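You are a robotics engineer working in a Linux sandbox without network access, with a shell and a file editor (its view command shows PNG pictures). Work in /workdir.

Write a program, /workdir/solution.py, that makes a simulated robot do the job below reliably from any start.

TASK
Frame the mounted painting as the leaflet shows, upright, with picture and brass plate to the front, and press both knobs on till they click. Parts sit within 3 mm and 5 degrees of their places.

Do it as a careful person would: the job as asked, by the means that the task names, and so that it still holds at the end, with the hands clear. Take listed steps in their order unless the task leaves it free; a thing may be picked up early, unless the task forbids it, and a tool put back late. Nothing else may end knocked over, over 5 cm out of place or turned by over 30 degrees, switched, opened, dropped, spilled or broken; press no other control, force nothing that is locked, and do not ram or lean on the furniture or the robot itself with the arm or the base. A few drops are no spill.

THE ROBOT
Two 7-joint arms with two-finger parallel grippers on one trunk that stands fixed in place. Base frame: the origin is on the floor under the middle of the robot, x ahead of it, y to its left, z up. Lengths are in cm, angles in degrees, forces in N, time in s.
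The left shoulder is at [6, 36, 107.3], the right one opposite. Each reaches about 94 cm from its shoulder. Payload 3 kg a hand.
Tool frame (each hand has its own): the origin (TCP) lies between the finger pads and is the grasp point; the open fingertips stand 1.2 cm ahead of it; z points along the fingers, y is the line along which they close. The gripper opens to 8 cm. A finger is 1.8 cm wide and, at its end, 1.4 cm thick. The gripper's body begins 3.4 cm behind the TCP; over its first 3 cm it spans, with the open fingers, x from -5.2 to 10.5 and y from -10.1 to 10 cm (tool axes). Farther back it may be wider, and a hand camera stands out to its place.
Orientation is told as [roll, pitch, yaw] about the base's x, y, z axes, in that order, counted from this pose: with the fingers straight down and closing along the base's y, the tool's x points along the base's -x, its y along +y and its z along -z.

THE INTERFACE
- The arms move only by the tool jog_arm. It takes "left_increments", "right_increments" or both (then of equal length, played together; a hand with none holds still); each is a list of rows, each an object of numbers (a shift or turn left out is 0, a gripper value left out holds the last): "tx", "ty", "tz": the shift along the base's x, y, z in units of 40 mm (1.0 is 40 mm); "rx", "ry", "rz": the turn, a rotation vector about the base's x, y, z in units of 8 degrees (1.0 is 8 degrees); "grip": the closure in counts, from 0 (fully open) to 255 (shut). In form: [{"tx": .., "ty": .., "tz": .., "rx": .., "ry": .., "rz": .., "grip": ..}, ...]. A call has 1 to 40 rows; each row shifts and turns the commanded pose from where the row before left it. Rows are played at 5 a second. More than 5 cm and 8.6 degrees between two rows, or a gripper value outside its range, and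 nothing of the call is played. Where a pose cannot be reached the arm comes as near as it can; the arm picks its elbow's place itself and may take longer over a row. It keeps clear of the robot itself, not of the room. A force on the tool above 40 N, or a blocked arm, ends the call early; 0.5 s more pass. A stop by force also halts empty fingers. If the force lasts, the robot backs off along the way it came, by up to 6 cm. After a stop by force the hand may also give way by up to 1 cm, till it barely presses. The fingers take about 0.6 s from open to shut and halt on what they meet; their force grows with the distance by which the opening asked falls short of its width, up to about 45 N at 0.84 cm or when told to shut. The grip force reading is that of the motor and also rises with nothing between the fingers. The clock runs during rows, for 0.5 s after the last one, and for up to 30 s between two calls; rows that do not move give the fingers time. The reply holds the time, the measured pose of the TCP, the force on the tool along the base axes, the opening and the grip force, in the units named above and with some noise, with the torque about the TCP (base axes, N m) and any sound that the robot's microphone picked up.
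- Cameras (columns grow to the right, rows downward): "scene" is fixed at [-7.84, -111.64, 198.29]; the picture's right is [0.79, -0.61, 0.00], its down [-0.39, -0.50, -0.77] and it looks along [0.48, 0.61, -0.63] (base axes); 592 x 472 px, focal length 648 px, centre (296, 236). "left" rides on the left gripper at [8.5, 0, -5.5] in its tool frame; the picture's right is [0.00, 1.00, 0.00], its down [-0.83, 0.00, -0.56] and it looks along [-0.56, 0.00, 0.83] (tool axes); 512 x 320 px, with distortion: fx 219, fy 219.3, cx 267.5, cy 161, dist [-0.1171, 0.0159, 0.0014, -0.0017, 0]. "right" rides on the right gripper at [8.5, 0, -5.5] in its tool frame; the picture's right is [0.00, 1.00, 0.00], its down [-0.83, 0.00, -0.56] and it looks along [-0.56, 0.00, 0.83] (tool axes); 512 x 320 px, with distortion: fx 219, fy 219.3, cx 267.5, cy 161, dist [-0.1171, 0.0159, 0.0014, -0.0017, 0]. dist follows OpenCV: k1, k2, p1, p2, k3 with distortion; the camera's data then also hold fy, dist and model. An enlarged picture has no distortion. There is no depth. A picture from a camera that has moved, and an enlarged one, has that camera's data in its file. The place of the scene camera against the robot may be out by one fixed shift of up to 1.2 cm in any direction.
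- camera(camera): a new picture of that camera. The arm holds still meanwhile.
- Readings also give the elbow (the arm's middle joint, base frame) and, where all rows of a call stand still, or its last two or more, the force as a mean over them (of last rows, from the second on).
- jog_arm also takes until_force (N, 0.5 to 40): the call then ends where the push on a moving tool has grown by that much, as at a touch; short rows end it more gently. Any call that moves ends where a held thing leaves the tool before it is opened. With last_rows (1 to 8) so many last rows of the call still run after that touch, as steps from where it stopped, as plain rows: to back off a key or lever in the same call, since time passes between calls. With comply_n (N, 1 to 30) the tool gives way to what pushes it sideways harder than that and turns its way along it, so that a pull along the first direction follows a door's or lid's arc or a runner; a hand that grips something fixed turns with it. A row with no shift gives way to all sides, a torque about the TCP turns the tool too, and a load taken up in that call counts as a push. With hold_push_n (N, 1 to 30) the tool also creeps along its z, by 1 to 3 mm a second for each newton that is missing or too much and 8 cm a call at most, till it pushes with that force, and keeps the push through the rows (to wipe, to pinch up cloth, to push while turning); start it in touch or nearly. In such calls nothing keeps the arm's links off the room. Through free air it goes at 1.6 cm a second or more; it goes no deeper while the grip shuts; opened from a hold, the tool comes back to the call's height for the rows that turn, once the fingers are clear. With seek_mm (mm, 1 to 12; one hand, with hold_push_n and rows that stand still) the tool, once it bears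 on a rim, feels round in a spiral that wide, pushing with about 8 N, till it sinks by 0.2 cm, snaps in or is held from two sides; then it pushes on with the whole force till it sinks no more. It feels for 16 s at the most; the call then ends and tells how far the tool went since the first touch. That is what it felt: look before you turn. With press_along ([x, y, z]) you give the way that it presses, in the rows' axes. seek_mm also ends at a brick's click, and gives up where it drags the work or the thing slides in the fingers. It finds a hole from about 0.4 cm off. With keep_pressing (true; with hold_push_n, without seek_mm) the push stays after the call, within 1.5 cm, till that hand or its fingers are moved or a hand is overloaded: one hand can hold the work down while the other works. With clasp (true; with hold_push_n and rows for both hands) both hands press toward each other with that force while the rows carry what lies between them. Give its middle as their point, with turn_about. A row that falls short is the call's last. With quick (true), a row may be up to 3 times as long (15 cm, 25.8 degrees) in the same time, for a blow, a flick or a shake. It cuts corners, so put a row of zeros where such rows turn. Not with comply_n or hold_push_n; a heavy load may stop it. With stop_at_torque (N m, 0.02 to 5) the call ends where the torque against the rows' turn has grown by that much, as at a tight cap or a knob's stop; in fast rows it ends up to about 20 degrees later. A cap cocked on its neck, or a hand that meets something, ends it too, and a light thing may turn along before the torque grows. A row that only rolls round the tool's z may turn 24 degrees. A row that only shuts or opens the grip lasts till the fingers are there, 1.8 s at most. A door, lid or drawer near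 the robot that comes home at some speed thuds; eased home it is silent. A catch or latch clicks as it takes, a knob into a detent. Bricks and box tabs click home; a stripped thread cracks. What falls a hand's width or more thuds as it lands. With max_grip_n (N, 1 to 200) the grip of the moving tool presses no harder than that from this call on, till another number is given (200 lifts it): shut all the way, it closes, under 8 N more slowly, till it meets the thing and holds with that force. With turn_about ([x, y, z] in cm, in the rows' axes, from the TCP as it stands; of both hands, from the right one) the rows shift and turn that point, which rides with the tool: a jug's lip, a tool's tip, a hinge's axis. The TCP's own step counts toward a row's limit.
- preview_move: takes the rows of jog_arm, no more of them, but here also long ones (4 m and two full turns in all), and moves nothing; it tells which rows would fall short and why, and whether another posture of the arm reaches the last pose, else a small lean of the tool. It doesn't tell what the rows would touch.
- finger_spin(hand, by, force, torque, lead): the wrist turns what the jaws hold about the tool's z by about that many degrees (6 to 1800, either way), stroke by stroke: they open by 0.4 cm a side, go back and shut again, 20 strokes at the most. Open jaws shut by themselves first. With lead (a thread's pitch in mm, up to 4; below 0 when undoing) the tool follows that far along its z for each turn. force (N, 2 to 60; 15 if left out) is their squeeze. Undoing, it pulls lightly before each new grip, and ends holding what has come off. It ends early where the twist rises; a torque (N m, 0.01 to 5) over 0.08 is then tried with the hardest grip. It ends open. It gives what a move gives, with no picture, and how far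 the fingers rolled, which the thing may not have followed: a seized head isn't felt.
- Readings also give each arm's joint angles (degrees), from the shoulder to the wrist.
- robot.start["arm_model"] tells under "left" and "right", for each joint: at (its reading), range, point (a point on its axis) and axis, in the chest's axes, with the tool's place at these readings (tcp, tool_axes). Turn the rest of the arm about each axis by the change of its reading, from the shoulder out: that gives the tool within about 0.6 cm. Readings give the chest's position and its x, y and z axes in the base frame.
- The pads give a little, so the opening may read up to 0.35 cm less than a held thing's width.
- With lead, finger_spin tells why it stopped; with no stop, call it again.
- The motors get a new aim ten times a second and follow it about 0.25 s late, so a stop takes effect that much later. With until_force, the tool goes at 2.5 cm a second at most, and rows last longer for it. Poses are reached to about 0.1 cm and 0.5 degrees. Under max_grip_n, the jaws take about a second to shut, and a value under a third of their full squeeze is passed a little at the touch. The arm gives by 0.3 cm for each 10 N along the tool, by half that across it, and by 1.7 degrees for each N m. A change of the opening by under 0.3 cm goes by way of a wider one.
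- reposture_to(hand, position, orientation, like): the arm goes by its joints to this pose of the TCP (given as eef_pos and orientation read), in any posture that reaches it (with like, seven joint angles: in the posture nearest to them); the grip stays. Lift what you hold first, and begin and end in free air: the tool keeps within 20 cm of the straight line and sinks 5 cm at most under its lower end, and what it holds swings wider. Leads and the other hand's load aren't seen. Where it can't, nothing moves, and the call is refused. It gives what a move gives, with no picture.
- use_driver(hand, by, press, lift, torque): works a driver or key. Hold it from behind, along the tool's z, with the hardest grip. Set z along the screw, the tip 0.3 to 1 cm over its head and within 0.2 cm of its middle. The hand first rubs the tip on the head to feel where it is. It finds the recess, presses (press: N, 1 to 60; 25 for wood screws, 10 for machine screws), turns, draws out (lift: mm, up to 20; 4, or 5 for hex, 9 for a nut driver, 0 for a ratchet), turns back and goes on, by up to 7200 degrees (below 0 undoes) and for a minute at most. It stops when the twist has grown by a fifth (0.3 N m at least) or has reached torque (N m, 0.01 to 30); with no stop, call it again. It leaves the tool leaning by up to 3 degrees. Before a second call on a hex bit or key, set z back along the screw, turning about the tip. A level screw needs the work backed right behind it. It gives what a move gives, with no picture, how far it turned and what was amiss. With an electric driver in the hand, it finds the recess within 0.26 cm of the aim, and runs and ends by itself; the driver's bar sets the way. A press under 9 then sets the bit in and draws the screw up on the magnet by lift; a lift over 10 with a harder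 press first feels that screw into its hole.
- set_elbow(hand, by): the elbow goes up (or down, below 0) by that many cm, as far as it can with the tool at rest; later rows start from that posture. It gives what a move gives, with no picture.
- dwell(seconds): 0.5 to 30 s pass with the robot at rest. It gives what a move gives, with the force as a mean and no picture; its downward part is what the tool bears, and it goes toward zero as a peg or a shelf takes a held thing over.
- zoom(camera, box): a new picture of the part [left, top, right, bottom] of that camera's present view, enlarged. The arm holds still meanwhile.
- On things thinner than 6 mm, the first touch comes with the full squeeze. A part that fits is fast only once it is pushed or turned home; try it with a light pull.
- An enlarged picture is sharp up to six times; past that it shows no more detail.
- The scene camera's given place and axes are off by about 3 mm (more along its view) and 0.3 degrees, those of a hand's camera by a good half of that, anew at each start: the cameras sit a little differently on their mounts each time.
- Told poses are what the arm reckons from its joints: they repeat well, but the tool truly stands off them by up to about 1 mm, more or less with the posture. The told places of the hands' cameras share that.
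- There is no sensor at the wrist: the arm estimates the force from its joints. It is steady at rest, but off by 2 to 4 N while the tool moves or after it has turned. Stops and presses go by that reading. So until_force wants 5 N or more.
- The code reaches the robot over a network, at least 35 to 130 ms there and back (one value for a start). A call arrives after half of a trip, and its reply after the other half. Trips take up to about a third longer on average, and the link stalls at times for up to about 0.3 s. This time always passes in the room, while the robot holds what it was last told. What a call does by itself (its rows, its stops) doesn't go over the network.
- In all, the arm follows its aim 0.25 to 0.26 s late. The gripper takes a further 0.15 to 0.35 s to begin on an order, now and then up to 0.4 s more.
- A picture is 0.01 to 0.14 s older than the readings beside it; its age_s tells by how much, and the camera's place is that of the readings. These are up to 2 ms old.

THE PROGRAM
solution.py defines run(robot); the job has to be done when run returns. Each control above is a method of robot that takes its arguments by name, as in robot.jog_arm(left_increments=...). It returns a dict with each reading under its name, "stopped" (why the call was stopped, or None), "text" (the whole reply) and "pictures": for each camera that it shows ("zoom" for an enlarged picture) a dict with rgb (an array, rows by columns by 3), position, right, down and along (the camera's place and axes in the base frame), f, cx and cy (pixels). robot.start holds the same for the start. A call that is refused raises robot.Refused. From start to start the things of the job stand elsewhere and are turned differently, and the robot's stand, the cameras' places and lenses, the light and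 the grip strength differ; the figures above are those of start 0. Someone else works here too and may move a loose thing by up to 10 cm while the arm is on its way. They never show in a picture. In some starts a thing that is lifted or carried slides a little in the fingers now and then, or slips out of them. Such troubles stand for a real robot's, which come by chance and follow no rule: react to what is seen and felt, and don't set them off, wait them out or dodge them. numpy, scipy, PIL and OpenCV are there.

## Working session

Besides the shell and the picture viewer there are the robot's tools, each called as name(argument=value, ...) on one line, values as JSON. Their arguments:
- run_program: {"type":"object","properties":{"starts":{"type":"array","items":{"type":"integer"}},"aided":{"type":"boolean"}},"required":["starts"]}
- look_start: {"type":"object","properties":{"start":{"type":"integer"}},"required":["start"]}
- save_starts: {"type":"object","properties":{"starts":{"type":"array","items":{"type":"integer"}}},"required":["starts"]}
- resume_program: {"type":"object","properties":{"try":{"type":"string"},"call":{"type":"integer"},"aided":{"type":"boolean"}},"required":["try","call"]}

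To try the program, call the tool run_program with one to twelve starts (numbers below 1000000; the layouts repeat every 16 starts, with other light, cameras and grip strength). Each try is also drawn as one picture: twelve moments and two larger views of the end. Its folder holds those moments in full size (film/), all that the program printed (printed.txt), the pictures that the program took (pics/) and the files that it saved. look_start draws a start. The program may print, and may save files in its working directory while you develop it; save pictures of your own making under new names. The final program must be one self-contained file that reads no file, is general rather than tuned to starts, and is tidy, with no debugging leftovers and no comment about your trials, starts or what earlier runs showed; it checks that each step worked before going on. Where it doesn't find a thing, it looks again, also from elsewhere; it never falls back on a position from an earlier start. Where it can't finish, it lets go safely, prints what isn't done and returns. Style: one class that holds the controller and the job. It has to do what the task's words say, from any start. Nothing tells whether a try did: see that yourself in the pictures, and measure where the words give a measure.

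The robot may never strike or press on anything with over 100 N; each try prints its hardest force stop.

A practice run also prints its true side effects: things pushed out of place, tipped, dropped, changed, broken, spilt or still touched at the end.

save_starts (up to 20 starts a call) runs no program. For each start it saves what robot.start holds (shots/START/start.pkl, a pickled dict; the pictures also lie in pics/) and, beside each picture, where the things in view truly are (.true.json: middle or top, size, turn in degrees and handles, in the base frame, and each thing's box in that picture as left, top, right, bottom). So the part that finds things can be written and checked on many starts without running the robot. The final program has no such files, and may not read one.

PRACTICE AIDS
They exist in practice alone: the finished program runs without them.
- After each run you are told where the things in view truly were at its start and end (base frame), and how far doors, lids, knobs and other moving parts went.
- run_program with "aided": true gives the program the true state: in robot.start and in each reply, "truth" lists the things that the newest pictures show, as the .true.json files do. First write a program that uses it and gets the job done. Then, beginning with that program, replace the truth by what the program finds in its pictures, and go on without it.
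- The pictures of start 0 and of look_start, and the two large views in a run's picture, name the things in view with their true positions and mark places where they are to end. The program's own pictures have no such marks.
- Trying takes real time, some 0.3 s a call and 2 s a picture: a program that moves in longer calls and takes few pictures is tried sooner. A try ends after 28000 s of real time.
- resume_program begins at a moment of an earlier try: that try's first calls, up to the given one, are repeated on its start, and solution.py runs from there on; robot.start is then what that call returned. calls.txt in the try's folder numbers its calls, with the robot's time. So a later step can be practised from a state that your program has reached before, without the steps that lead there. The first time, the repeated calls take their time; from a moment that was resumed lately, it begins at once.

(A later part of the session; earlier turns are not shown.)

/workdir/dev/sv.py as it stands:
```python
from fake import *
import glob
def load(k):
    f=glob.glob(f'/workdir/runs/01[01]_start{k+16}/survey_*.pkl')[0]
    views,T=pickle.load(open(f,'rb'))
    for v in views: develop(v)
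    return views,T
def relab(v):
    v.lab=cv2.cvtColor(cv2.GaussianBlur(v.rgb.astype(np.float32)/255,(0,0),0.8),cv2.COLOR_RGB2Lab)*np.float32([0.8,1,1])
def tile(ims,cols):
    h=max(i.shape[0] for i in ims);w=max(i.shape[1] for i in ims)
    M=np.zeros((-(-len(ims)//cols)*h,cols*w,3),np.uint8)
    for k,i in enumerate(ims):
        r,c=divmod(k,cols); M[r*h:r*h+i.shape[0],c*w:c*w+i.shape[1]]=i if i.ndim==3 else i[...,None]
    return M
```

```bash
cd /workdir/dev && sed -n 880,1234p ctl.py; cat dbg.py; cat build.sh lg mf.py
```

```text
        if part.holder is None:
            passing = leaving_room(kind, side_grasps(kind), seating_grasps(kind)) if part.pose[2, 2] < 0.7 else []
            self.pick(part, self.make_way(part, {hand: proper[hand] + [(grasp, penalty + 5 * (not proper[OTHER[hand]]))
                                                                       for grasp, penalty in passing] for hand in HANDS}))
        for _ in range(4):
            held = [(inverse(part.in_hand), 0.0)]
            found = self.seating_plans(part, part.holder, held)
            if found:
                return found[0]
            self.hand_over(part, leaving_room(kind, proper[OTHER[part.holder]], held) or side_grasps(kind))
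        raise RuntimeError(f"no hand can bring the {kind} to its place")

    def sight(self, part, seat, wide=False):
        """Measures a part that hangs over its place together with the frame, with both cameras."""
        hand, entry = part.holder, self.stroke(part, inverse(part.in_hand))[0]
        width = {"post": 3.5, "knob": 2.5}.get(part.kind, 8.5)
        above = 3 if part.kind in ("rail", "knob") else 16 if wide else 7
        place = self.plinth.pose @ shift(seat[:3, 3] + Z * (entry if part.kind != "post" else 0))
        views = [self.photo(OTHER[hand], apply(place, corners_of([box((-1.6, -width, -4), (1.6, width, above + 2))]))),
                 self.photo(hand, apply(place, corners_of([box((-3, -width, -2), (3, width, 4))])))]
        if not self.inspect_load(part, views):
            raise RuntimeError(f"the {part.kind} can't be made out in the {hand} hand")
        tool, before = self.tool(hand), self.plinth.pose
        matches = self.measure(views, [([part], tool, BETWEEN_PADS), (self.frame, before, STANDING)], ARM_SLACK)[0]
        part.in_hand = squared(inverse(tool) @ part.pose)
        if matches[1][0] < 0.4:
            move_group(self.frame, before @ inverse(self.plinth.pose))
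            raise RuntimeError("the frame is not where it was")

    def present(self, part):
        """Holds a part over its place in view of the other hand's camera; returns that place."""
        for _ in range(3):
            plan = self.fetch(part)
            hand, helper, width = plan.hand, OTHER[plan.hand], 2 if part.kind in ("post", "knob") else 7
            self.rest(helper)
            self.travel(hand, plan.angles[-1])
            place = self.plinth.pose @ shift(plan.seat[:3, 3] + Z * self.stroke(part, plan.grasp)[0])
            swept = [(middle, half + 1) for angles in plan.angles for middle, half in self.whole_arm(hand, angles, 2)]
            toward, top = place[:3, :3] @ (-1, 0.2 * SIDE[helper], 0.6), 7
            if part.kind == "knob":
                gap = self.tool(hand)[:3, 0]
                toward, top = gap * np.sign(gap @ (-1, 0.5 * SIDE[helper], 0)) + 0.3 * Z, 4
            self.look_at(helper, apply(place, corners_of([box((-1, -width, -2), (1, width, top))])),
                         toward, 26, 16, [part] + self.frame, swept)
            self.sight(part, plan.seat, wide=True)
            if distance(inverse(part.in_hand), plan.grasp)[1] < 6:
                return plan.seat
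        raise RuntimeError(f"the {part.kind} keeps turning in the fingers")

    def height_over(self, part, seat):
        return (inverse(self.plinth.pose @ seat) @ part.pose)[2, 3]

    def start_in(self, part, seat):
        """Lines a presented part up and lowers it a little way into its place."""
        hand, entry = part.holder, self.stroke(part, inverse(part.in_hand))[0]
        foot = np.array([0, 0, -TENON if part.kind == "post" else 0.0])

        def over(height, y=0.0):
            return self.plinth.pose @ shift(0, y, entry + height) @ seat @ inverse(part.in_hand)

        for sideways in (0, 0, 0.06, -0.06, 0, 0.12, -0.12, 0):
            if self.height_over(part, seat) > entry + 1.5:
                self.glide(hand, over(self.height_over(part, seat) - entry), step=1.0)
            if self.glide(hand, over(0.7), step=0.5, hold=1, until_force=8)["stopped"]:
                self.nudge(hand, 2 * Z)
                self.sight(part, seat, wide=True)
                continue
            self.sight(part, seat)
            if abs(self.height_over(part, seat) - entry - 0.7) > 0.4:
                self.nudge(hand, Z)
                continue
            self.settle(hand, over(0.25, sideways), apply(part.in_hand, foot))
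            stopped = self.nudge(hand, (entry - 0.65 - self.height_over(part, seat)) * Z, step=0.1, until_force=6)["stopped"]
            if self.height_over(part, seat) < entry - (0.45 if stopped else 0.3):
                return
            self.nudge(hand, 0.8 * Z)
        raise RuntimeError(f"the {part.kind} won't go in")

    def push_home(self, part, seat):
        """Lowers a sheet as far as the fingers can go with it; presses any other part into its place."""
        hand, height = part.holder, self.height_over(part, seat)
        if part.kind in GROOVE_X:
            release = self.stroke(part, inverse(part.in_hand))[1]
            for _ in range(3):
                self.nudge(hand, (release - self.height_over(part, seat)) * Z, step=0.5, until_force=9)
                if self.height_over(part, seat) < release + 1.0:
                    break
        else:
            self.nudge(hand, -(height + 0.5 + 0.03 * PUSH[part.kind]) * Z, step=0.15, until_force=PUSH[part.kind])

    def install(self, part):
        """Fetches a part, lines it up over its place, lowers it home and checks that it sits there."""
        seat = self.present(part)
        hand, self.clicked = part.holder, False
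        try:
            self.start_in(part, seat)
            self.push_home(part, seat)
        except RuntimeError:
            if part.holder:
                self.nudge(hand, 3 * Z)
                raise
        self.let_go(hand, 1.2)
        part.seat, self.parts = seat, self.but([part]) + [part]
        self.confirm(part, hand)

    def confirm(self, part, hand):
        """Makes sure that a part is in its seat, pressing it down if it isn't home yet."""
        quality, height = self.check_seat(part, HANDS)
        if quality < 0.6:
            self.rest(hand)
            self.look_at(OTHER[hand], corners_of(boxes_of([part])), (-0.7, 0.5 * SIDE[OTHER[hand]], 1), 26, 20, self.frame)
            quality, height = self.check_seat(part, [OTHER[hand]])
        if quality < 0.6:
            self.parts = self.but([part])
            raise RuntimeError(f"the {part.kind} is not in its place")
        part.pose = self.plinth.pose @ shift(0, 0, height) @ part.seat
        part.home = height < 0.25 and (self.clicked or part.kind != "knob")
        if not part.home:
            self.press(part)

    def check_seat(self, part, hands):
        """How well the cameras, from where they are, show a part over its seat, and how high it stands there."""
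        part.pose = self.plinth.pose @ part.seat
        views = [self.photo(hand, corners_of(boxes_of([part])), 3.0) for hand in hands]
        self.measure(views, [([other for other in self.frame if other is not part], self.plinth.pose, STANDING)], ARM_SLACK)
        part.pose = self.plinth.pose @ part.seat
        lifts = np.array([shift(0, 0, z) for z in np.arange(0, self.stroke(part, np.eye(4))[0], 0.1)])
        return self.best_fit(part, views, lifts, part.pose, SEATED, 3), self.height_over(part, part.seat)

    def press(self, part):
        """Presses with shut fingers on the top of a part that stands in its seat but isn't home."""
        top = corners_of(SHAPES[part.kind].boxes)[:, 2].max()
        presses = [self.plinth.pose @ shift(part.seat[:3, 3]) @ top_grasp(top + 1.2, yaw) for yaw in range(0, 360, 90)]
        height = max(self.height_over(part, part.seat), 0)
        routes = [[shift(0, 0, z) @ press for z in (0.3, height + 3)] for press in presses]
        found = [plan for hand in HANDS for plan in self.plans(
            hand, routes, self.hand_boxes(hand, 0), self.obstacles(hand, [part], other_arm=False), margin=0.05)]
        if not found:
            raise RuntimeError(f"no hand can press on the {part.kind}")
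        plan = min(found, key=lambda plan: plan.cost)
        hand, force = plan.hand, PUSH.get(part.kind, 10) + 4
        self.rest(OTHER[hand])
        self.set_opening(hand, 0)
        self.travel(hand, plan.angles[-1])
        self.clicked = False
        self.nudge(hand, -(height + 3.5 + 0.03 * force) * Z, step=0.2, until_force=force)
        self.nudge(hand, Z)
        self.nudge(hand, -1.6 * Z, step=0.15, until_force=6)
        height = self.tool(hand)[2, 3] - presses[plan.index][2, 3]
        self.nudge(hand, 4 * Z)
        part.pose, part.home = self.plinth.pose @ shift(0, 0, max(height, 0)) @ part.seat, height < 0.3
        if not part.home:
            raise RuntimeError(f"the {part.kind} won't go home")

    def undone(self):
        """The parts that are not home yet, in the leaflet's order."""
        return [kind for kind in ORDER for _ in range(KIT.get(kind, 1) - sum(part.home for part in self.all_of(kind)))]

    def work(self):
        self.survey()
        if not self.all_of("plinth"):
            raise RuntimeError("the plinth is nowhere to be seen")
        if len(self.frame) == 1 and not self.held():
            self.place_plinth()
        if not self.calibrated:
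            self.calibrate()
        while self.undone():
            kind = self.undone()[0]
            waiting = [part for part in self.all_of(kind) if not part.home]
            if not waiting:
                raise RuntimeError(f"the {kind} is nowhere to be seen")
            part = max(waiting, key=lambda part: (part.seat is not None, part.holder is not None, part.pose[1, 3]))
            (self.install if part.seat is None else self.press)(part)

    def run(self):
        for _ in range(SETBACKS):
            try:
                self.work()
                break
            except RuntimeError as trouble:
                self.report(trouble)
        for hand in HANDS:
            self.rest(hand)

    def report(self, trouble):
        print(f"Looking again: {trouble}.")

    def mask(self, view, what="table"):
        """1 where the picture shows the bare table top (or brass, or brown board), 0 elsewhere."""
        green, yellow = np.moveaxis(view.tint - self.table_tint[view.camera], -1, 0)
        if what == "brass":
            return np.float32((yellow > 0.3) & (yellow > -1.3 * green))
        if what == "brown":
            return np.float32(green < -0.36)
        if what == "paint":
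            return np.float32((green > 0.1) | (yellow < -0.45) | (yellow > 0.4))
        green = green + 0.4 * np.minimum(yellow, 0) - 0.4 * np.maximum(yellow - 0.25, 0)
        return np.float32(np.clip((green + 0.15) / 0.07, 0, 1) * (view.rgb[..., 0] < 243))

    def shares(self, views, what, pose, points):
        """For each view that faces a part's front (-x), the share of its points that show a colour."""
        points, found = apply(pose, points).reshape(-1, 3), []
        for view in views:
            values, shown = look_up(view, self.mask(view, what), points)
            if shown.mean() > 0.5 and unit(points.mean(0) - view.pose[:3, 3]) @ pose[:3, 0] > 0.25:
                found.append(float(values[shown].mean()))
        return found

    def colour_share(self, views, what, points):
        """The share of the points that show a colour, in the views that have them in the picture."""
        looks = [look_up(view, self.mask(view, what), points) for view in views]
        return float(np.median([values[shown].mean() for values, shown in looks if shown.mean() > 0.5] or [0]))

    def map_table(self, views):
        """Finds the table's colour and edges; returns a plan of it and how covered its cells are."""
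        middle = lattice(shift(75, -12, self.table_high[2]), (18, 50, 0), 1.0).reshape(-1, 3)
        for hand in {view.camera for view in views} - set(self.table_tint):
            tints = [look_up(view, view.tint, middle) for view in views if view.camera == hand]
            self.table_tint[hand] = np.median(np.concatenate([tint[shown] for tint, shown in tints]), 0)
        plan = lattice(shift(82, -15, self.table_high[2] + 0.9), (34, 68, 0), CELL)[:, :, 0]
        looks = [look_up(view, self.mask(view), plan) for view in views]
        count = sum(shown.astype(int) for _, shown in looks)
        bare = np.minimum(sum(values * shown for values, shown in looks) / np.clip(count / 3, 1, 1.5), 1)
        xs, ys = plan[bare.mean(1) > 0.3, 0, 0], plan[0, bare.mean(0) > 0.3, 1]
        if not self.parts:
            self.table_low[:2], self.table_high[1] = (xs[0] - 1.3, ys[0] - 1.3), ys[-1] + 1.3
        on_table = ((plan[..., :2] > self.table_low[:2] + 1.3) & (plan[..., :2] < self.table_high[:2] - 1.3)).all(-1)
        covered = (1 - bare) * on_table * (count > 0)
        return plan, np.float32(covered)

    def locate(self, part, views, plan, covered):
        """Finds a part among the covered cells that nothing known accounts for; tells whether it did."""
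        group = self.group_of(part)
        known, cells = boxes_of([other for other in self.but(group) if other.kind != "pane"]), covered > 0.1
        witnesses = sum(look_up(view, view.tint, plan[cells])[1] & ~hidden(view.pose[:3, 3], plan[cells], known, 0.3)
                        for view in views)
        covered = covered.copy()
        covered[cells] *= witnesses >= 2
        yaws = {"knob": [0], "leaflet": range(-45, 46, 2)}.get(part.kind, range(-90, 90, 3))
        results = []
        for _ in range(6 if part.kind == "knob" else 1):
            trials = [(*footprint(plan, covered, size, yaws), rest) for rest, size in resting_poses(part.kind)]
            trials = trials[:1] if part.kind == "knob" else trials
            best, spot, _ = max(trials, key=lambda trial: trial[0])
            covered *= np.linalg.norm(plan[..., :2] - spot[:2, 3], axis=-1) > 2.5
            for score, spot, rest in trials:
                if score > max(-0.7, best - 0.15):
                    move_group(group, shift(0, 0, self.table_high[2]) @ spot @ rest @ inverse(part.pose))
                    quality = self.match_knob(part, views, 1.0) if part.kind == "knob" else self.match(part, views, 1.0, 3)
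                    results.append((quality, part.pose))
        if results:
            move_group(group, max(results, key=lambda result: result[0])[1] @ inverse(part.pose))
        return bool(results)

    def name_sheet(self, pose, views):
        """How unlike each of the four sheets the one at this pose looks."""
        def both_sides(what, points):
            return self.shares(views, what, pose, points) + self.shares(views, what, pose @ turn(Z, 180), points) or [0.5]

        clear, edge = (min(0.7 * np.percentile(both_sides("table", points), [50, 100]).sum(), 1) for points in (WINDOW, BORDER))
        brown = np.median(both_sides("brown", WINDOW))
        return {"board": clear + edge + 1 - brown, "painting": clear + edge + brown,
                "mount": 1 - clear + edge, "pane": 2 - clear - edge}

    def stock_blocks(self, views):
        """Tells from the pictures which of the missing sheets stands in which block."""
        trials = []
        for block in [part for part in self.loose() if part.kind == "block"]:
            if any(not self.all_of(kind) for kind in GROOVE_X):
                sheet = new_part("pane", block.pose @ shift(0, 0, SLOT_FLOOR))
                sheet.block = block
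                self.match(sheet, views, 0.75, 4.5)
                if self.measure(views, [([sheet], sheet.pose, IN_SLOT)])[0][0][0] > 0.5:
                    trials += [(cost, kind, sheet) for kind, cost in self.name_sheet(sheet.pose, views).items()]
        for cost, kind, sheet in sorted(trials, key=lambda trial: trial[0]):
            if cost < 1.0 and not self.all_of(kind) and not any(part is sheet for part in self.parts):
                sheet.kind = kind
                self.parts.append(sheet)
                if kind == "painting" and max(self.shares(views, "paint", sheet.pose, WINDOW), default=1) < 0.03:
                    sheet.pose = sheet.pose @ turn(Z, 180)

    def read_table(self, views):
        """Checks the known parts against the pictures, and looks for those that are missing."""
        plan, covered = self.map_table(views)
        for part in self.loose():
            before, group = part.pose, self.group_of(part)
            quality = self.match(part, views, 0.5, 0)
            if part.kind == "plinth" and quality < 0.45:
                if not self.locate(part, views, plan, covered) or self.match(part, views, 0, 0) < quality + 0.15:
                    move_group(group, before @ inverse(part.pose))
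            elif self.held():
                move_group(group, before @ inverse(part.pose))
            elif quality < 0.3:
                self.parts = self.but(group)
        if self.held():
            return
        for kind, count in KIT.items():
            if kind == "knob":
                self.measure(views, [self.body(part) for part in self.loose()], (0.2, 0.2, 0.002))
            for _ in range(count - len(self.all_of(kind))):
                part = new_part(kind, np.eye(4))
                self.parts.append(part)
                if not self.locate(part, views, plan, covered):
                    self.parts.pop()
                elif kind == "plinth" and max(self.shares(views, "brass", part.pose, PLATE), default=0) < 0.2:
                    part.pose = part.pose @ turn(Z, 180)
            if kind == "block":
                self.stock_blocks(views)
        for part in self.loose():
            if self.match(part, views, 0, 0) < 0.55 and not (part.kind == "plinth" and self.calibrated):
                self.parts = self.but(self.group_of(part))

    def loose(self):
        """One part of each group that stands on the table by itself."""
        return [part for part in self.parts if part.holder is None and part.seat is None
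                and not any(other.block is part for other in self.parts)]

    def survey(self):
        """Looks over the whole table from several sides, and again from elsewhere if something is missing."""
        for spread in (0, 6, 9):
            self.read_table(self.survey_views(spread))
            if self.held() or len(self.parts) == sum(KIT.values()) + len(GROOVE_X):
                break

    def survey_views(self, spread=0):
        views, free = [], [hand for hand in HANDS if self.load(hand) is None]
        for hand in free if self.parts else ():
            self.rest(hand)
        self.unknown = [box((53, -90, 70), (130, 50, 99)), box((95, -90, 70), (130, 50, 110))]
        try:
            for hand in free:
                for eye, middle in SURVEY[hand]:
                    patch = corners_of([box((54, middle - 30, 75), (100, middle + 30, 75.1))])
                    toward = eye - patch.mean(0) + self.random.uniform(-spread, spread, 3) * [1, 2, 0]
                    self.look_at(hand, patch, toward, np.linalg.norm(toward), 6)
                    views.append(self.photo(hand, patch, 3))
                self.rest(hand)
        finally:
            self.unknown = []
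        return views


ORDER = ("post", "board", "painting", "mount", "pane", "rail", "knob")
SETBACKS = 12
KIT = {"leaflet": 1, "plinth": 1, "block": 4, "rail": 1, "post": 2, "knob": 2}
WINDOW = lattice(shift(0, 0, 10), (0, 3, 4.5), 0.3)
BORDER = np.concatenate([lattice(shift(0, y, 11), (0, 0, 5), 0.3) for y in (-5.6, 5.6)])
GROOVED_FACE = lattice(shift(0, 1.1, 13), (1.25, 0, 4), 0.05)[:, 0, ::5]
PLATE = lattice(shift(-4, 0, -1.2), (0, 2, 0.3), 0.25)
SURVEY = {"left": [((72, 0, 122), -2), ((66, 30, 120), 8), ((48, 14, 116), 4)],
          "right": [((52, -22, 118), -24), ((74, -26, 122), -28), ((64, -62, 118), -42)]}


def run(robot):
    Framer(robot).run()


import pickle, time, traceback, warnings
warnings.filterwarnings('ignore')
np.set_printoptions(precision=2, suppress=True, linewidth=200)
TN={'frame plinth':'plinth','grooved post':'post','clear pane':'pane','window mount':'mount','mounted painting':'painting','backing board':'board','top rail':'rail','brass knob':'knob','slotted block':'block','framing leaflet':'leaflet'}
LOG=[]
class Dbg(Framer):
    n=0; nm=0; truth=None; quiet=False
    def log(s,*a):
        LOG.append(f"[{s.n} {s.reading['time']:.0f}s] "+' '.join(map(str,a))+'\n'); open('log.txt','a').write(LOG[-1])
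    def send(s,control,**a):
        try: r=Framer.send(s,control,**a)
        except s.robot.Refused as e:
            s.log('REFUSED',control,e); raise
        s.n+=1
        ex=[l for l in r['text'].split('\n') if not l.startswith(('left_','right_','time','chest','left joints','right joints','stops so far'))]
        if control in('jog_arm','reposture_to','dwell'):
            h=a.get('hand') or ('left' if 'left_increments' in a else 'right')
            if ex or 'until_force' in a or 'hold_push_n' in a: s.log('   ',control[:3],h,{k:v for k,v in a.items() if k in('until_force','hold_push_n')},r[h+'_eef_pos'],'F',r[h+'_force'],'w',r[h+'_grip_width'],[e[:110] for e in ex])
            if 'passed its limit' in r['text'] or 'thud' in r['text']: s.log('NOTE',ex)
            if control=='reposture_to' and np.abs(s.angles(h)-a['like']).max()>12: s.log('POSTURE off',s.angles(h),np.array(a['like']))
        if control=='zoom' and 'truth' in r:
            s.truth=s.truth or {}
            for t in r['truth']: s.truth[(TN.get(t['name']),)+tuple(t['centre'])]=(s.n,t)
            s.last_truth=r['truth']
        return r
    def measure(s,views,bodies,camera_slack=(0,0,0),**o):
        if s.quiet: return Framer.measure(s,views,bodies,camera_slack,**o)
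        pre=pickle.dumps(([SimpleNamespace(**{k:v for k,v in vars(w).items() if k not in('lab','tint')}) for w in views],bodies,s.but([p for b in bodies for p in b[0]]),camera_slack,o))
        old=[b[0][0].pose for b in bodies]
        res=Framer.measure(s,views,bodies,camera_slack,**o); s.nm+=1
        name=f'm{s.n:04d}_{s.nm:03d}_{bodies[0][0][0].kind}'
        open(name+'.pkl','wb').write(pre)
        allp=s.parts; ims=[]
        for w in views:
            im=w.rgb[:,:,::-1].copy()
            for k,b in enumerate(bodies):
                P,_,_=edge_points(w,b[0],s.but(b[0]),12.)
                for u in project(w,P): cv2.circle(im,(int(u[0]*8),int(u[1]*8)),6,[(255,0,255),(255,255,0),(0,255,255),(255,0,0)][k%4],-1,cv2.LINE_AA,3)
            ims.append(im)
        cv2.imwrite(name+'.jpg',np.hstack(ims) if len(ims)<4 else np.vstack([np.hstack((ims+[ims[0]*0]*2)[i:i+3]) for i in range(0,len(ims),3)]),[1,92])
        s.log('  fit',name,[(b[0][0].kind,round(float(m[0]),2),m[1],np.r_[difference(o_,b[0][0].pose)]) for b,m,o_ in zip(bodies[:3],res[0],old)],{k:np.r_[v[:3],np.degrees(v[3:6]),v[6]*100] for k,v in res[1].items()} if camera_slack[0]>0.1 else '')
        return res
    def take_hold(s,hand,part,grasp):
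        Framer.take_hold(s,hand,part,grasp); g=inverse(part.in_hand)
        s.log('hold',hand,part.kind,'at',g[:3,3],'z',g[:3,2],'w',s.opening(hand),'tool',s.tool(hand)[:3,3],'q',s.angles(hand).round())
    def settle(s,hand,goal,tip,**k):
        n=s.n; Framer.settle(s,hand,goal,tip,**k)
        s.log('  settled',s.n-n,'miss',apply(s.tool(hand),tip)-apply(goal,tip),difference(goal,s.tool(hand))[1])
    def save(s,tag):
        pickle.dump({k:v for k,v in vars(s).items() if k not in('robot','reading')},open(f'state_{tag}.pkl','wb')); s.log('STATE',tag,'cpu',round(time.process_time()))
    def install(s,part):
        s.save(f'{s.n}'); s.log('=== install',part.kind); Framer.install(s,part)
    def park(s,part,k):
        s.log('=== park',part.kind,middle_of(part)); Framer.park(s,part,k); s.log('parked',middle_of(part))
    def ribbing(s,*a):
        r=Framer.ribbing(s,*a); s.log('  ribbing',r); return r
    def slide_aside(s,p,k):
        s.log('=== slide',p.kind,middle_of(p)); Framer.slide_aside(s,p,k); s.log('slid',middle_of(p),yaw_of(p.pose))
    def grip(s,p,plan):
        if plan: s.log('  grip',p.kind,plan.hand,plan.approach[1:],plan.approach[0][:3,3],round(plan.cost,1))
        return Framer.grip(s,p,plan)
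    def report(s,e):
        s.log('TROUBLE',e,[x.name for x in traceback.extract_tb(e.__traceback__) if x.name not in('run','work')]); s.trouble=getattr(s,'trouble',0)+1
        s.save(f'{s.n}')
        if s.trouble>=MAXT : raise SystemError('stop')
    def read_table(s,views):
        pickle.dump(([SimpleNamespace(**{k:v for k,v in vars(w).items() if k not in('lab','tint')}) for w in views],s.parts,s.table_tint),open(f'survey_{s.n}.pkl','wb'))
        s.quiet=True; Framer.read_table(s,views); s.quiet=False
        s.log('SURVEY',len(s.parts),[(p.kind,middle_of(p).round(1).tolist()) for p in s.loose()])
    def hush(s,f,*a,**k):
        q,s.quiet=s.quiet,True
        try: return f(s,*a,**k)
        finally: s.quiet=q
    def draw(s,views,part,tag):
        s.nm+=1; name=f'm{s.n:04d}_{s.nm:03d}_{part.kind}_{tag}'; ims=[]
        for w in views:
            im=w.rgb[:,:,::-1].copy()
            for u in project(w,edge_points(w,[part],s.but([part]),12.)[0]): cv2.circle(im,(int(u[0]*8),int(u[1]*8)),6,(255,0,255),-1,cv2.LINE_AA,3)
            ims.append(im)
        cv2.imwrite(name+'.jpg',np.hstack(ims),[1,92]); return name
    def dump(s,views,part,*rest):
        return pickle.dumps(([SimpleNamespace(**{k:v for k,v in vars(w).items() if k not in('lab','tint')}) for w in views],part,s.but([part]),rest))
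    def refind(s,part,views,*a):
        pre=s.dump(views,part,*a); old=part.pose
        try: s.hush(Framer.refind,part,views,*a)
        finally:
            name=s.draw(views,part,'refind'); open(name+'.pkl','wb').write(pre); new=part.pose
            q=s.hush(Framer.match,part,views,0,0); move_group(s.group_of(part),new@inverse(part.pose))
            s.log('  ',name,round(q,2),np.r_[difference(old,new)],'up',round(new[2,2],1))
    def best_fit(s,part,views,motions,frame,slack,*a):
        pre=s.dump(views,part,frame,slack); old=part.pose
        q=s.hush(Framer.best_fit,part,views,motions,frame,slack,*a)
        name=s.draw(views,part,'best'); open(name+'.pkl','wb').write(pre)
        d=difference(inverse(frame)@old,inverse(frame)@part.pose)
        s.log('  ',name,round(q,2),np.r_[d],'NOTE slid' if part.holder and distance(old,part.pose)[0]>0.7 else '')
        return q
    def still_there(s,part,hand):
        group,before=s.group_of(part),part.pose; views=[s.photo(hand, corners_of(boxes_of(group)), 1.5)]
        share,count=s.hush(Framer.measure,views,[s.body(part)])[0][0]; d=difference(before,part.pose)
        s.log('  ',s.draw(views,part,'still'),round(share,2),count,np.r_[d]); move_group(group, before @ inverse(part.pose))
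        return share > 0.45 or count < 15
    def press(s,p):
        s.log('NOTE press',p.kind); Framer.press(s,p)
    def check_seat(s,part,hand):
        r=Framer.check_seat(s,part,hand); s.log('seat',part.kind,np.array(r)); return r
MAXT=4
def run(robot):
    d=Dbg(robot)
    try: d.run()
    except SystemError: pass
    except Exception: d.log(traceback.format_exc())
    open('log.txt','w').write(''.join(LOG)); print(''.join(l[:160]+'\n'*(len(l)>160) for l in LOG if 'TROUBLE' in l or 'Traceback' in l or 'NOTE' in l),'undone',d.undone())
cd /workdir/dev; cat geo.py ctl.py $1 $2 > ../solution.py; python3 -m py_compile ../solution.py
#!/bin/bash
# lg run start from to [width]
sed 's/array//g; s/  */ /g; s/the force on the tool changed by as much as was asked.*/TOUCH/; s/until_force/uf/' /workdir/runs/$1_start$2/log.txt | awk -v a=$3 -v b=$4 '{n=substr($1,2)+0; if(n>=a&&n<=b) print}' | grep -v -E "STATE" | cut -c1-${5:-170}
from sv import *
import __main__
def state(run,k,tag):
    f=Framer(FakeRobot(k%16)); f.__dict__.update(pickle.load(open(f'/workdir/runs/{run}_start{k}/state_{tag}.pkl','rb'))); return f
def meas(run,k,n):
    views,bodies,others,cs,o=pickle.load(open(glob.glob(f'/workdir/runs/{run}_start{k}/m{n:04d}_*.pkl')[-1],'rb'))
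    for v in views: develop(v)
    return views,bodies,others,cs,o
if __name__=='__main__':
    f=state('012',8,124); views,bodies,others,cs,o=meas('012',8,127)
    f.parts=others+bodies[0][0]; v=views[0]
    m=f.mask(v); print(f.table_tint, np.median(v.tint[m>0.5],0))
    cv2.imwrite('/tmp/a.png',np.hstack([v.rgb[...,::-1],np.uint8(np.dstack([m]*3)*255)]))
def part_pkl(run,k,n):
    views,part,others,rest=pickle.load(open(sorted(glob.glob(f'/workdir/runs/{run}_start{k}/m{n:04d}_*_[rb]e*.pkl'))[-1],'rb'))
    for v in views: develop(v)
    tag=max(int(x.split('_')[-1][:-4]) for x in glob.glob(f'/workdir/runs/{run}_start{k}/state_*.pkl'))
    f=state(run,k,tag); f.parts=others+[part]
    return f,views,part,rest
```

```bash
cd /workdir/dev && cat sv.py | head -40; cat ed.py; cat fake.py; ls /workdir/runs | tail -12; ./lg 016 33 0 400 200 | grep -v "jog" | head -40; echo; ./lg 016 36 0 400 260 | grep -v "jog" | head -40
```

```text
from fake import *
import glob
def load(k):
    f=glob.glob(f'/workdir/runs/01[01]_start{k+16}/survey_*.pkl')[0]
    views,T=pickle.load(open(f,'rb'))
    for v in views: develop(v)
    return views,T
def relab(v):
    v.lab=cv2.cvtColor(cv2.GaussianBlur(v.rgb.astype(np.float32)/255,(0,0),0.8),cv2.COLOR_RGB2Lab)*np.float32([0.8,1,1])
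def tile(ims,cols):
    h=max(i.shape[0] for i in ims);w=max(i.shape[1] for i in ims)
    M=np.zeros((-(-len(ims)//cols)*h,cols*w,3),np.uint8)
    for k,i in enumerate(ims):
        r,c=divmod(k,cols); M[r*h:r*h+i.shape[0],c*w:c*w+i.shape[1]]=i if i.ndim==3 else i[...,None]
    return M
def rep(s,a,b):
    assert s.count(a)>=1,a
    return s.replace(a,b)
def span(s,a,b,new):
    i=s.index(a); j=s.index(b,i); return s[:i]+new+s[j:]
def rd(n): return open('/workdir/dev/'+n).read()
def wr(n,s): open('/workdir/dev/'+n,'w').write(s)
import sys,pickle,json,time,traceback,importlib.util,warnings
warnings.filterwarnings('ignore')
import numpy as np
np.set_printoptions(precision=2, suppress=True, linewidth=200)
src=open('/workdir/dev/geo.py').read()+open('/workdir/dev/ctl.py').read()
import os
if not os.path.exists('/tmp/sol_fake.py') or open('/tmp/sol_fake.py').read()!=src: open('/tmp/sol_fake.py','w').write(src)
sys.path.insert(0,'/tmp')
from sol_fake import *
import sol_fake as S
TN={'frame plinth':'plinth','grooved post':'post','clear pane':'pane','window mount':'mount','mounted painting':'painting','backing board':'board','top rail':'rail','brass knob':'knob','slotted block':'block','framing leaflet':'leaflet'}
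def truth(k):
    T={}
    for c in('scene','left','right'):
        d=json.load(open(f'/workdir/shots/{k}/pics/000_{c}.true.json'))
        for t in (d if isinstance(d,list) else d['things']):
            T[(TN.get(t['name']),)+tuple(t['centre'])]=t
    return T
def part_of(kind,c,yaw):
    P=placed(*c,yaw+90)
    P=P@{'plinth':shift(0,0,1.2),'post':turn(Y,90)@turn(Z,180)@shift(0,0,-9.2),'rail':shift(0,0,-.7),'knob':shift(0,0,-1.1),'block':shift(0,0,-1.3),'leaflet':shift(-7,0,-13.3)@turn(Y,25)}.get(kind,shift(0,0,-8.9))
    return new_part(kind,P)
class Refused(Exception): pass
class FakeRobot:
    Refused=Refused
    def __init__(s,k):
        s.start=pickle.load(open(f'/workdir/shots/{k}/start.pkl','rb'))
        s.chain={h:arm_chain(s.start,h) for h in HANDS}
        s.q={h:np.array(s.start[h+'_joint angles']) for h in HANDS}; s.w={h:8.0 for h in HANDS}; s.n=0; s.next_width=0
    def tool(s,h): return forward(s.chain[h],s.q[h])[0,6]@s.chain[h].tool
    def reply(s,stopped=None):
        s.n+=1
        r={'stopped':stopped,'text':'','time':s.n}
        for h in HANDS:
            T=s.tool(h); r[h+'_eef_pos']=T[:3,3].tolist(); r[h+'_orientation']=Rotation.from_matrix((T@inverse(DOWN))[:3,:3]).as_euler('xyz',degrees=True).tolist()
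            r[h+'_joint angles']=s.q[h].tolist(); r[h+'_grip_width']=s.w[h]; r[h+'_force']=[0,0,0]; r[h+'_ft_torque']=[0,0,0]
        return r
    def reposture_to(s,hand,position,orientation,like):
        s.q[hand]=np.array(like); return s.reply()
    def dwell(s,seconds): return s.reply()
    def jog_arm(s,**a):
        for h in HANDS:
            if h+'_increments' not in a: continue
            T=s.tool(h); rows=a[h+'_increments']
            for i,r in enumerate(rows):
                p=T[:3,3]+4*np.array([r.get(k,0) for k in('tx','ty','tz')])
                T=turn(np.array([r.get(k,0) for k in('rx','ry','rz')]),8)@T; T[:3,3]=p
                if 'grip' in r: s.w[h]=max(8*(1-r['grip']/255),s.next_width if r['grip']==255 else 0)
                if i%3==2 or i==len(rows)-1:
                    q,ok=solve_postures(s.chain[h],T[None],[s.q[h]],6,0.0); s.q[h]=q[0]
            if distance(s.tool(h),T)[0]>0.5: print('   !! jog short',h,distance(s.tool(h),T),s.q[h])
        return s.reply('touch' if a.get('until_force')==6 and len(rows)==8 else None)
class FakeFramer(Framer):
    def photo(s,*a,**k): s.pics=getattr(s,'pics',0)+1; return None
    def measure(s,views,bodies,*a,**k): return [(1.0,100)]*len(bodies),{}
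    def refind(s,*a,**k): pass
    def still_there(s,*a): return True
    def check_seat(s,p,h): s.clicked=True; return 1.0,0.0
    def find_grooves(s,p,h):
        if not hasattr(p,'fl'): p.fl=1; p.pose,p.in_hand=p.pose@turn(Z,180),p.in_hand@turn(Z,180)
    def inspect_load(s,*a,**k): return True
    def best_fit(s,*a,**k): return 1.0
    def close_on(s,hand,part,grasp):
        s.robot.next_width=grasp_width(part.kind,grasp); return Framer.close_on(s,hand,part,grasp)
    def take_hold(s,hand,part,grasp):
        Framer.take_hold(s,hand,part,grasp); g=inverse(part.in_hand)
        if s.verbose: print('  hold',hand,part.kind,'at',g[:3,3],'z',g[:3,2],'tool',s.tool(hand)[:3,3],s.tool(hand)[:3,2],'q',s.angles(hand).round(),'cpu',round(time.process_time(),1))
    def slide_aside(s,p,k):
        a=p.pose; Framer.slide_aside(s,p,k); s.notes.append(f'slide {p.kind} {difference(a,p.pose)[0][:2].round()} {difference(a,p.pose)[1][2]:.0f}')
    def park(s,p,k):
        Framer.park(s,p,k); s.notes.append(f'park {p.kind} {middle_of(p)[:2].round()}')
    def pick(s,p,plan):
        Framer.pick(s,p,plan)
        if any(plan.approach[1:]): s.notes.append(f'{p.kind} {plan.hand[0]} {plan.approach[1:]} y{plan.approach[0][1,3]:.0f} c{plan.cost:.1f}')
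    def report(s,e): raise e
    def survey(s):
        if s.parts: return
        s.parts=pickle.load(open(f'/workdir/dev/lay{s.k}.pkl','rb')); s.table_low[:2]=54.3,-76.5
        for p in s.parts: p.home=False
def make(k,verbose=True):
    f=FakeFramer(FakeRobot(k)); f.k=k; f.notes=[]; f.verbose=verbose; return f
if __name__=='__main__':
    for k in map(int,sys.argv[1:]):
        f=make(k,len(sys.argv)<4); t=time.process_time()
        try: f.run(); print(k,'OK',f.robot.n,'calls',f.pics,'pics',round(time.process_time()-t),'s','; '.join(f.notes))
        except RuntimeError as e: print(k,'FAIL',e,[x.name for x in traceback.extract_tb(e.__traceback__)][2:],round(time.process_time()-t),'s','; '.join(f.notes))
013_start5
013_start8
014_start5
014_start8
015_start1
015_start5
016_start32
016_start33
016_start34
016_start35
016_start36
016_start37
[23 37s] SURVEY 15 [('leaflet', [108.6, -8.3, 88.2]), ('plinth', [77.8, -18.8, 76.2]), ('pane', [76.3, -54.7, 84.5]), ('board', [86.6, 10.3, 84.5]), ('mount', [71.8, 17.0, 84.5]), ('painting', [91.6, 
[23 37s] === park rail [ 62.78 -14.74 75.7 ]
[23 37s] grip rail right (0, 0) [0. 0. 1.5] 0.2
[27 70s] m0027_001_rail_refind 0.93 [ 0.18 0.08 -0. -0. 0. -0.39] up 1.0
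[30 77s] TROUBLE the fingers missed the rail ['place_plinth', 'park', 'park', 'pick', 'grip', 'grip']
[56 118s] SURVEY 15 [('leaflet', [108.6, -8.3, 88.2]), ('plinth', [77.8, -18.8, 76.2]), ('pane', [76.2, -54.7, 84.5]), ('board', [86.6, 10.3, 84.5]), ('mount', [71.8, 17.0, 84.5]), ('painting', [91.6,
[56 118s] === park post [70.3 2.95 76.6 ]
[56 118s] grip post left (0, 0) [-0.45 0. 1.5 ] 2.3
[61 128s] m0061_002_post_refind 0.94 [-0. -0.23 0. 0. 0. -0.3 ] up -0.0
[64 133s] m0064_003_post_still 0.67 89 [-0. 0.03 -0. -0. -0. 0.37]
[65 134s] hold left post at [-0.43 -0. 1.55] z [1. 0. 0.01] w 2.17 tool [63.7 6.19 77.03] q [ 23. 43. 4. 103. -4. 34. 3.]
[74 148s] m0074_004_post_refind 0.94 [-0.06 -0.13 -0. 0. -0. 0.15] up -0.0
[74 148s] parked [71.95 27.89 76.71]
[74 148s] === park knob [ 69.78 -16.89 75.92]
[74 148s] TROUBLE no hand can get at the knob ['place_plinth', 'park', 'park', 'pick', 'grip', 'grip']
[100 189s] SURVEY 15 [('leaflet', [108.5, -8.3, 88.2]), ('plinth', [77.8, -18.8, 76.2]), ('pane', [76.2, -54.7, 84.5]), ('board', [86.6, 10.3, 84.5]), ('mount', [71.7, 17.0, 84.5]), ('painting', [91.5
[100 189s] === park knob [ 69.76 -16.89 75.92]
[100 189s] TROUBLE no hand can get at the knob ['place_plinth', 'park', 'park', 'pick', 'grip', 'grip']
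[122 226s] SURVEY 15 [('leaflet', [108.6, -8.3, 88.2]), ('plinth', [77.8, -18.8, 76.2]), ('pane', [76.3, -54.7, 84.5]), ('board', [86.7, 10.3, 84.5]), ('mount', [71.8, 17.0, 84.5]), ('painting', [91.5
[122 226s] === park knob [ 69.76 -16.87 75.92]
[122 226s] TROUBLE no hand can get at the knob ['place_plinth', 'park', 'park', 'pick', 'grip', 'grip']

[23 37s] SURVEY 15 [('leaflet', [103.4, -24.9, 88.2]), ('plinth', [79.8, -15.3, 76.2]), ('board', [89.0, 6.3, 84.5]), ('mount', [71.4, 9.5, 84.5]), ('painting', [86.3, -42.5, 84.5]), ('pane', [77.6, -42.8, 84.5]), ('rail', [60.3, -24.8, 75.7]), ('post', [74.0,
[23 37s] === park rail [ 60.31 -24.78 75.7 ]
[23 37s] grip rail right (0, 0) [0. 0. 1.5] 0.3
[27 66s] m0027_001_rail_refind 0.81 [-0.11 -0.17 -0. 0. -0. -0.22] up 1.0
[30 71s] m0030_002_rail_still 1.0 95 [ 0.03 0. 0. -0. 0. 0.16]
[31 73s] hold right rail at [0. 0.01 1.49] z [-0. 0. -1.] w 3.53 tool [ 60.27 -24.95 76.49] q [ 6. 33. 4. 124. -6. 23. -69.]
[38 84s] m0038_003_rail_refind 0.82 [-0.09 0.06 -0. 0. -0. -0.07] up 1.0
[38 84s] parked [ 59.91 -31.94 75.7 ]
[38 84s] === park post [73.96 -1.31 76.6 ]
[38 84s] grip post right (0, 0) [-0.45 0. 10.5 ] 2.6
[42 90s] m0042_004_post_refind 0.85 [-0.22 -0.19 -0. -0. -0. 0.07] up -0.0
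[45 94s] m0045_005_post_still 0.68 78 [-0.26 0.05 -0. 0. -0. 0.03]
[46 96s] hold right post at [-0.44 0. 10.47] z [ 1. -0. 0.] w 2.16 tool [75.22 -1.53 77.04] q [ 21. 66. 10. 59. -11. 56. -148.]
[56 112s] m0056_006_post_refind 1.0 [-0.09 -0.38 0. 0. -0. -0.35] up 0.0
[56 112s] parked [59.86 19.62 76.6 ]
[56 112s] === park knob [ 69.18 -22.41 75.84]
[56 112s] TROUBLE no hand can get at the knob ['place_plinth', 'park', 'park', 'pick', 'grip', 'grip']
[83 156s] SURVEY 15 [('leaflet', [103.4, -24.9, 88.2]), ('plinth', [79.8, -15.3, 76.2]), ('board', [88.9, 6.3, 84.5]), ('mount', [71.4, 9.5, 84.5]), ('painting', [86.3, -42.5, 84.5]), ('pane', [77.6, -42.8, 84.5]), ('rail', [60.0, -31.8, 75.7]), ('post', [59.9
[83 156s] === park knob [ 69.25 -22.41 75.84]
[83 156s] TROUBLE no hand can get at the knob ['place_plinth', 'park', 'park', 'pick', 'grip', 'grip']
[105 194s] SURVEY 15 [('leaflet', [103.5, -24.8, 88.2]), ('plinth', [79.8, -15.2, 76.2]), ('board', [88.9, 6.4, 84.5]), ('mount', [71.3, 9.5, 84.5]), ('painting', [86.4, -42.4, 84.5]), ('pane', [77.7, -42.7, 84.5]), ('rail', [60.0, -31.8, 75.7]), ('post', [59.
[105 194s] === park knob [ 69.27 -22.32 75.84]
[105 194s] TROUBLE no hand can get at the knob ['place_plinth', 'park', 'park', 'pick', 'grip', 'grip']
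[126 231s] SURVEY 15 [('leaflet', [103.5, -24.7, 88.2]), ('plinth', [79.8, -15.3, 76.2]), ('board', [89.0, 6.3, 84.5]), ('mount', [71.4, 9.5, 84.5]), ('painting', [86.3, -42.4, 84.5]), ('pane', [77.6, -42.8, 84.5]), ('rail', [60.0, -31.8, 75.7]), ('post', [59.
[126 231s] === park knob [ 69.25 -22.4 75.84]
[126 231s] TROUBLE no hand can get at the knob ['place_plinth', 'park', 'park', 'pick', 'grip', 'grip']
```

```bash
cd /workdir/dev && ./lg 016 34 0 400 200 | cut -c1-200 | head -60
```

```text
[23 38s] SURVEY 15 [('leaflet', [103.8, -15.2, 88.2]), ('plinth', [79.9, -16.8, 76.2]), ('pane', [67.9, -46.4, 84.5]), ('mount', [67.0, 13.8, 84.5]), ('board', [87.5, 6.7, 84.5]), ('painting', [84.1, 
[23 38s] === park rail [ 60.32 -17.67 75.7 ]
[23 38s] grip rail right (0, 0) [0. 0. 1.5] 0.2
[27 66s] m0027_001_rail_refind 0.1 [ 0. 0. -0. -0. 0. 0.] up 1.0
[27 66s] TROUBLE the rail is not where it was ['place_plinth', 'park', 'park', 'pick', 'grip', 'grip', 'refind', 'hush', 'refind']
[53 108s] SURVEY 15 [('leaflet', [103.8, -15.2, 88.2]), ('plinth', [79.9, -16.8, 76.2]), ('pane', [67.8, -46.4, 84.5]), ('mount', [67.0, 13.8, 84.5]), ('board', [87.4, 6.7, 84.5]), ('painting', [84.1,
[53 108s] === park post [76. -1.81 76.6 ]
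[53 108s] grip post right (0, 0) [-0.45 0. 7. ] 0.8
[58 119s] m0058_002_post_refind 0.94 [-0.26 -0.11 0. 0. 0. 0.58] up -0.0
[60 124s] jog right {'uf': 9} [73.82, -1.81, 77.03] F [-0.3, 1.7, -1.1] w 4.2 []
[61 124s] m0061_003_post_still 0.82 86 [ 0.02 0. -0. -0. -0. -0.41]
[62 126s] hold right post at [-0.41 0. 7.09] z [ 1. -0. -0.01] w 2.17 tool [73.82 -1.82 77.01] q [25. 62. 3. 65. -3. 53. 26.]
[69 140s] jog right {'uf': 6} [78.1, -64.03, 77.04] F [3.7, -0.9, 0.9] w 2.17 []
[72 142s] m0072_004_post_refind 0.94 [ 0.03 -0.12 0. 0. 0. 0.19] up 0.0
[72 142s] parked [ 80.03 -64.09 76.68]
[72 142s] === park knob [ 67.61 -12.85 76.1 ]
[72 142s] grip knob right (0, 0) [0. 0. 1.55] 0.2
[78 151s] m0078_005_knob_refind 0.92 [-0.07 -0.29 -0. -0. 0. -0.72] up 1.0
[80 156s] jog right {'uf': 9} [67.56, -13.03, 76.58] F [-1.0, -0.4, -1.0] w 4.16 []
[81 156s] m0081_006_knob_still 1.0 53 [ 0. -0.02 0. -0. 0. 0.13]
[82 158s] hold right knob at [0.05 0.09 1.56] z [-0. 0. -1.] w 1.99 tool [ 67.56 -13.04 76.56] q [ 15. 45. 6. 100. -7. 36. -36.]
[87 166s] jog right {'uf': 6} [58.09, -35.81, 76.57] F [-0.8, -1.0, 1.2] w 1.99 []
[90 169s] m0090_007_knob_refind 0.95 [ 0.08 0.06 -0.01 0.46 0.2 -1.31] up 1.0
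[90 169s] parked [ 58.09 -35.95 76.1 ]
[90 169s] === park knob [70.47 -6.93 76.1 ]
[90 169s] grip knob right (0, 0) [0. 0. 1.55] 0.2
[95 176s] m0095_008_knob_refind 0.89 [-0.07 -0.27 -0. 0. 0. -2.35] up 1.0
[97 181s] jog right {'uf': 9} [70.48, -7.18, 76.54] F [-2.8, -0.1, 1.3] w 4.2 []
[98 181s] m0098_009_knob_still 0.98 54 [-0.02 0. 0. -0. 0. 0.04]
[99 183s] hold right knob at [0.03 0.05 1.57] z [ 0. -0. -1.] w 2.01 tool [70.49 -7.18 76.57] q [ 22. 52. 3. 86. -4. 42. -36.]
[106 196s] jog right {'uf': 6} [60.06, -57.94, 77.15] F [-0.3, -1.4, -0.3] w 1.99 ['stopped in row 9 (right hand): TOUCH
[109 198s] m0109_010_knob_refind 0.92 [ 0.02 0.01 -0. 0. -0. -2.21] up 1.0
[109 198s] parked [ 60.02 -57.99 76.1 ]
[109 198s] === park rail [ 59.43 -20.52 75.7 ]
[109 198s] grip rail right (0, 0) [0. 0. 1.5] 0.1
[115 205s] m0115_011_rail_refind 0.93 [ 0.06 -0.29 -0. -0. 0. 0.45] up 1.0
[117 209s] jog right {'uf': 9} [59.45, -20.76, 76.48] F [1.3, 1.3, 0.0] w 5.6 []
[118 209s] m0118_012_rail_still 0.77 95 [ 0.05 0.04 -0. 0. -0. -0.21]
[119 211s] hold right rail at [0. 0.04 1.48] z [-0. 0. -1.] w 3.51 tool [ 59.45 -20.76 76.48] q [ 13. 33. 3. 124. -4. 23. -58.]
[120 213s] jog right {} [59.44, -20.86, 80.13] F [1.0, 1.1, 0.9] w 0.0 ['stopped in row 8 (right hand): the held thing left the tool; the commanded pose is now the measured one']
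[121 214s] TROUBLE the rail slipped out of the right hand ['place_plinth', 'park', 'park', 'pick', 'glide', 'check_loads']
[147 258s] SURVEY 15 [('leaflet', [103.8, -15.1, 88.2]), ('plinth', [79.9, -16.8, 76.2]), ('pane', [67.9, -46.4, 84.5]), ('mount', [67.0, 13.8, 84.5]), ('board', [87.4, 6.7, 84.5]), ('painting', [84.1
[147 258s] === park rail [ 59.29 -20.65 75.7 ]
[147 258s] grip rail right (0, 0) [0. 0. 1.5] 0.2
[151 268s] m0151_013_rail_refind 0.89 [ 0.06 -0.25 -0. -0. 0. 0.51] up 1.0
[153 273s] jog right {'uf': 9} [59.29, -20.82, 76.5] F [-0.7, 0.8, 1.6] w 5.6 []
[154 273s] m0154_014_rail_still 0.68 95 [ 0.04 0. -0. 0. -0. -0.15]
[155 275s] hold right rail at [0. 0.07 1.49] z [-0. -0. -1.] w 3.51 tool [ 59.29 -20.82 76.49] q [ 11. 33. 4. 124. -6. 23. -58.]
[156 277s] TROUBLE there is no room for the rail ['place_plinth', 'park', 'park']
[167 294s] SURVEY 15 [('leaflet', [103.8, -15.1, 88.2]), ('plinth', [79.9, -16.8, 76.2]), ('pane', [67.9, -46.4, 84.5]), ('mount', [67.0, 13.8, 84.5]), ('board', [87.4, 6.7, 84.5]), ('painting', [84.1
[181 320s] jog right {} [76.71, -16.79, 90.58] F [-0.4, 1.3, 0.8] w 8.0 ['heard: thud']
[181 320s] NOTE ['heard: thud']
[187 327s] fit m0187_015_plinth [('plinth', 0.95, 1009, ([ 0.04, 0.03, 0.13, -0.02, 0.01, 0.06]))] {'left': ([-0. , 0.11, -0.33, -0.1 , 0.09, 0.08, 0.2 ]), 'right': ([ 0.01, 0.41, 0. , 0.09, 0.01, 0.4
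[187 327s] === install post
[187 327s] TROUBLE no hand can get at the post ['install', 'install', 'present', 'fetch', 'pick', 'grip', 'grip']
```

```bash
cd /workdir/dev && grep -n "=== install" /workdir/runs/016_start37/log.txt; n=$(grep "=== install pane" /workdir/runs/016_start37/log.txt | head -1 | sed 's/\[\([0-9]*\).*/\1/'); ./lg 016 37 $n $((n+55)) 190
```

```text
53:[151 255s] === install post
81:[211 337s] === install post
109:[274 427s] === install board
128:[303 469s] === install painting
147:[337 520s] === install mount
165:[373 568s] === install pane
202:[461 698s] === install rail
220:[494 743s] === install knob
238:[533 793s] === install knob
[373 568s] fit m0373_064_plinth [('plinth', 0.96, 414, ([-0.01, -0. , -0.01, 0.02, -0.04, 0.03]))] 
[373 568s] m0373_065_mount_best 1.08 [ 0.01 -0. 0.09 -0.01 -0.01 0.03] 
[373 568s] seat mount [1.08 0.09]
[373 568s] === install pane
[373 568s] grip pane right (0, 6) [ 0. 0. 15.9] 1.5
[381 581s] m0381_066_pane_refind 0.99 [ 0.08 0.02 0. 0.23 -0.4 -0.61] up 1.0
[383 586s] jog right {'uf': 9} [81.87, -56.15, 91.48] F [0.1, -0.3, 0.9] w 3.24 []
[384 586s] m0384_067_pane_still 1.0 110 [-0.03 -0.02 -0. 0.02 -0.05 0.19]
[385 587s] jog right {'uf': 9} [81.05, -56.79, 91.5] F [-0.6, -0.4, -0.9] w 3.24 []
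[386 588s] hold right pane at [ 0. -0.02 15.87] z [-0. -0. -1.] w 0.16 tool [ 81.04 -56.77 91.6 ] q [ -17. 51. 2. 65. 2. 61. -136.]
[396 603s] m0396_068_pane_best 1.01 [ 0.14 0.11 0.09 -0.57 -0.44 0.91] 
[396 603s] fit m0396_069_pane [('pane', 0.9, 160, ([ 0.1 , -0.01, 0. , -0.15, -0.08, -1.2 ])), ('plinth', 0.94, 320, ([-0.04, -0.03, -0. , 0.03, -0.07, 0.23]))] 
[398 606s] jog right {'uf': 8} [63.93, -6.77, 112.03] F [-0.4, 0.6, -0.4] w 0.16 []
[400 606s] m0400_070_pane_best 1.0 [-0.07 -0.03 0.26 0.12 -0.22 0.05] 
[400 606s] fit m0400_071_pane [('pane', 0.91, 166, ([-0.03, 0.01, 0.04, -0.03, 0.08, 0. ])), ('plinth', 0.94, 354, ([ 0.03, 0.02, -0.01, 0.03, -0.01, 0.06]))] 
[406 612s] settled 6 miss [ 0.01 -0.01 -0.01] [ 0.06 -0.11 -0.22]
[407 615s] jog right {'uf': 6} [63.92, -6.79, 111.21] F [-0.4, -1.2, -0.5] w 0.16 ['stopped in row 9 (right hand): TOUCH
[409 616s] jog right {'uf': 8} [63.98, -6.76, 112.19] F [0.8, 0.6, 1.6] w 0.16 []
[411 616s] m0411_072_pane_best 1.0 [ 0.04 -0.04 0.11 0.06 -0.01 0.03] 
[411 616s] fit m0411_073_pane [('pane', 0.93, 165, ([-0.01, -0.06, 0.03, -0.21, -0.02, -0.01])), ('plinth', 0.95, 351, ([-0.01, -0.01, 0. , 0.05, -0.03, -0.22]))] 
[414 620s] settled 3 miss [0.02 0.02 0.04] [-0.1 0.15 -0.04]
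[415 622s] jog right {'uf': 6} [64.04, -6.77, 111.18] F [-0.4, -0.8, 4.2] w 0.16 []
[416 624s] jog right {'uf': 9} [64.03, -6.76, 110.96] F [-1.3, -0.8, -0.3] w 0.16 ['stopped in row 3 (right hand): TOUCH
[417 625s] jog right {'uf': 9} [64.07, -6.78, 110.78] F [0.6, 0.7, 0.7] w 0.16 ['stopped in row 3 (right hand): TOUCH
[418 626s] jog right {'uf': 9} [64.02, -6.75, 110.73] F [0.5, 0.7, -2.0] w 0.16 ['stopped in row 3 (right hand): TOUCH
[422 628s] fit m0422_074_plinth [('plinth', 0.75, 516, ([0.01, 0.12, 0.05, 0.18, 0.03, 0.27]))] 
[422 628s] m0422_075_pane_best 0.94 [ 0.13 -0.08 0.73 0.23 -0.06 0. ] 
[422 628s] seat pane [0.94 0.73]
[422 628s] NOTE press pane
[428 639s] rep right {} [64.8, -6.13, 106.38] F [-0.9, 4.4, 8.0] w 0.58 ['stopped (right hand): the force on the tool passed its limit at 56 N (the readings are from after the stop); t']
[428 639s] NOTE ['stopped (right hand): the force on the tool passed its limit at 56 N (the readings are from after the stop); the commanded pose is now the measured one']
[428 639s] TROUBLE the right arm was stopped on its way ['install', 'install', 'confirm', 'press', 'press', 'travel']
```

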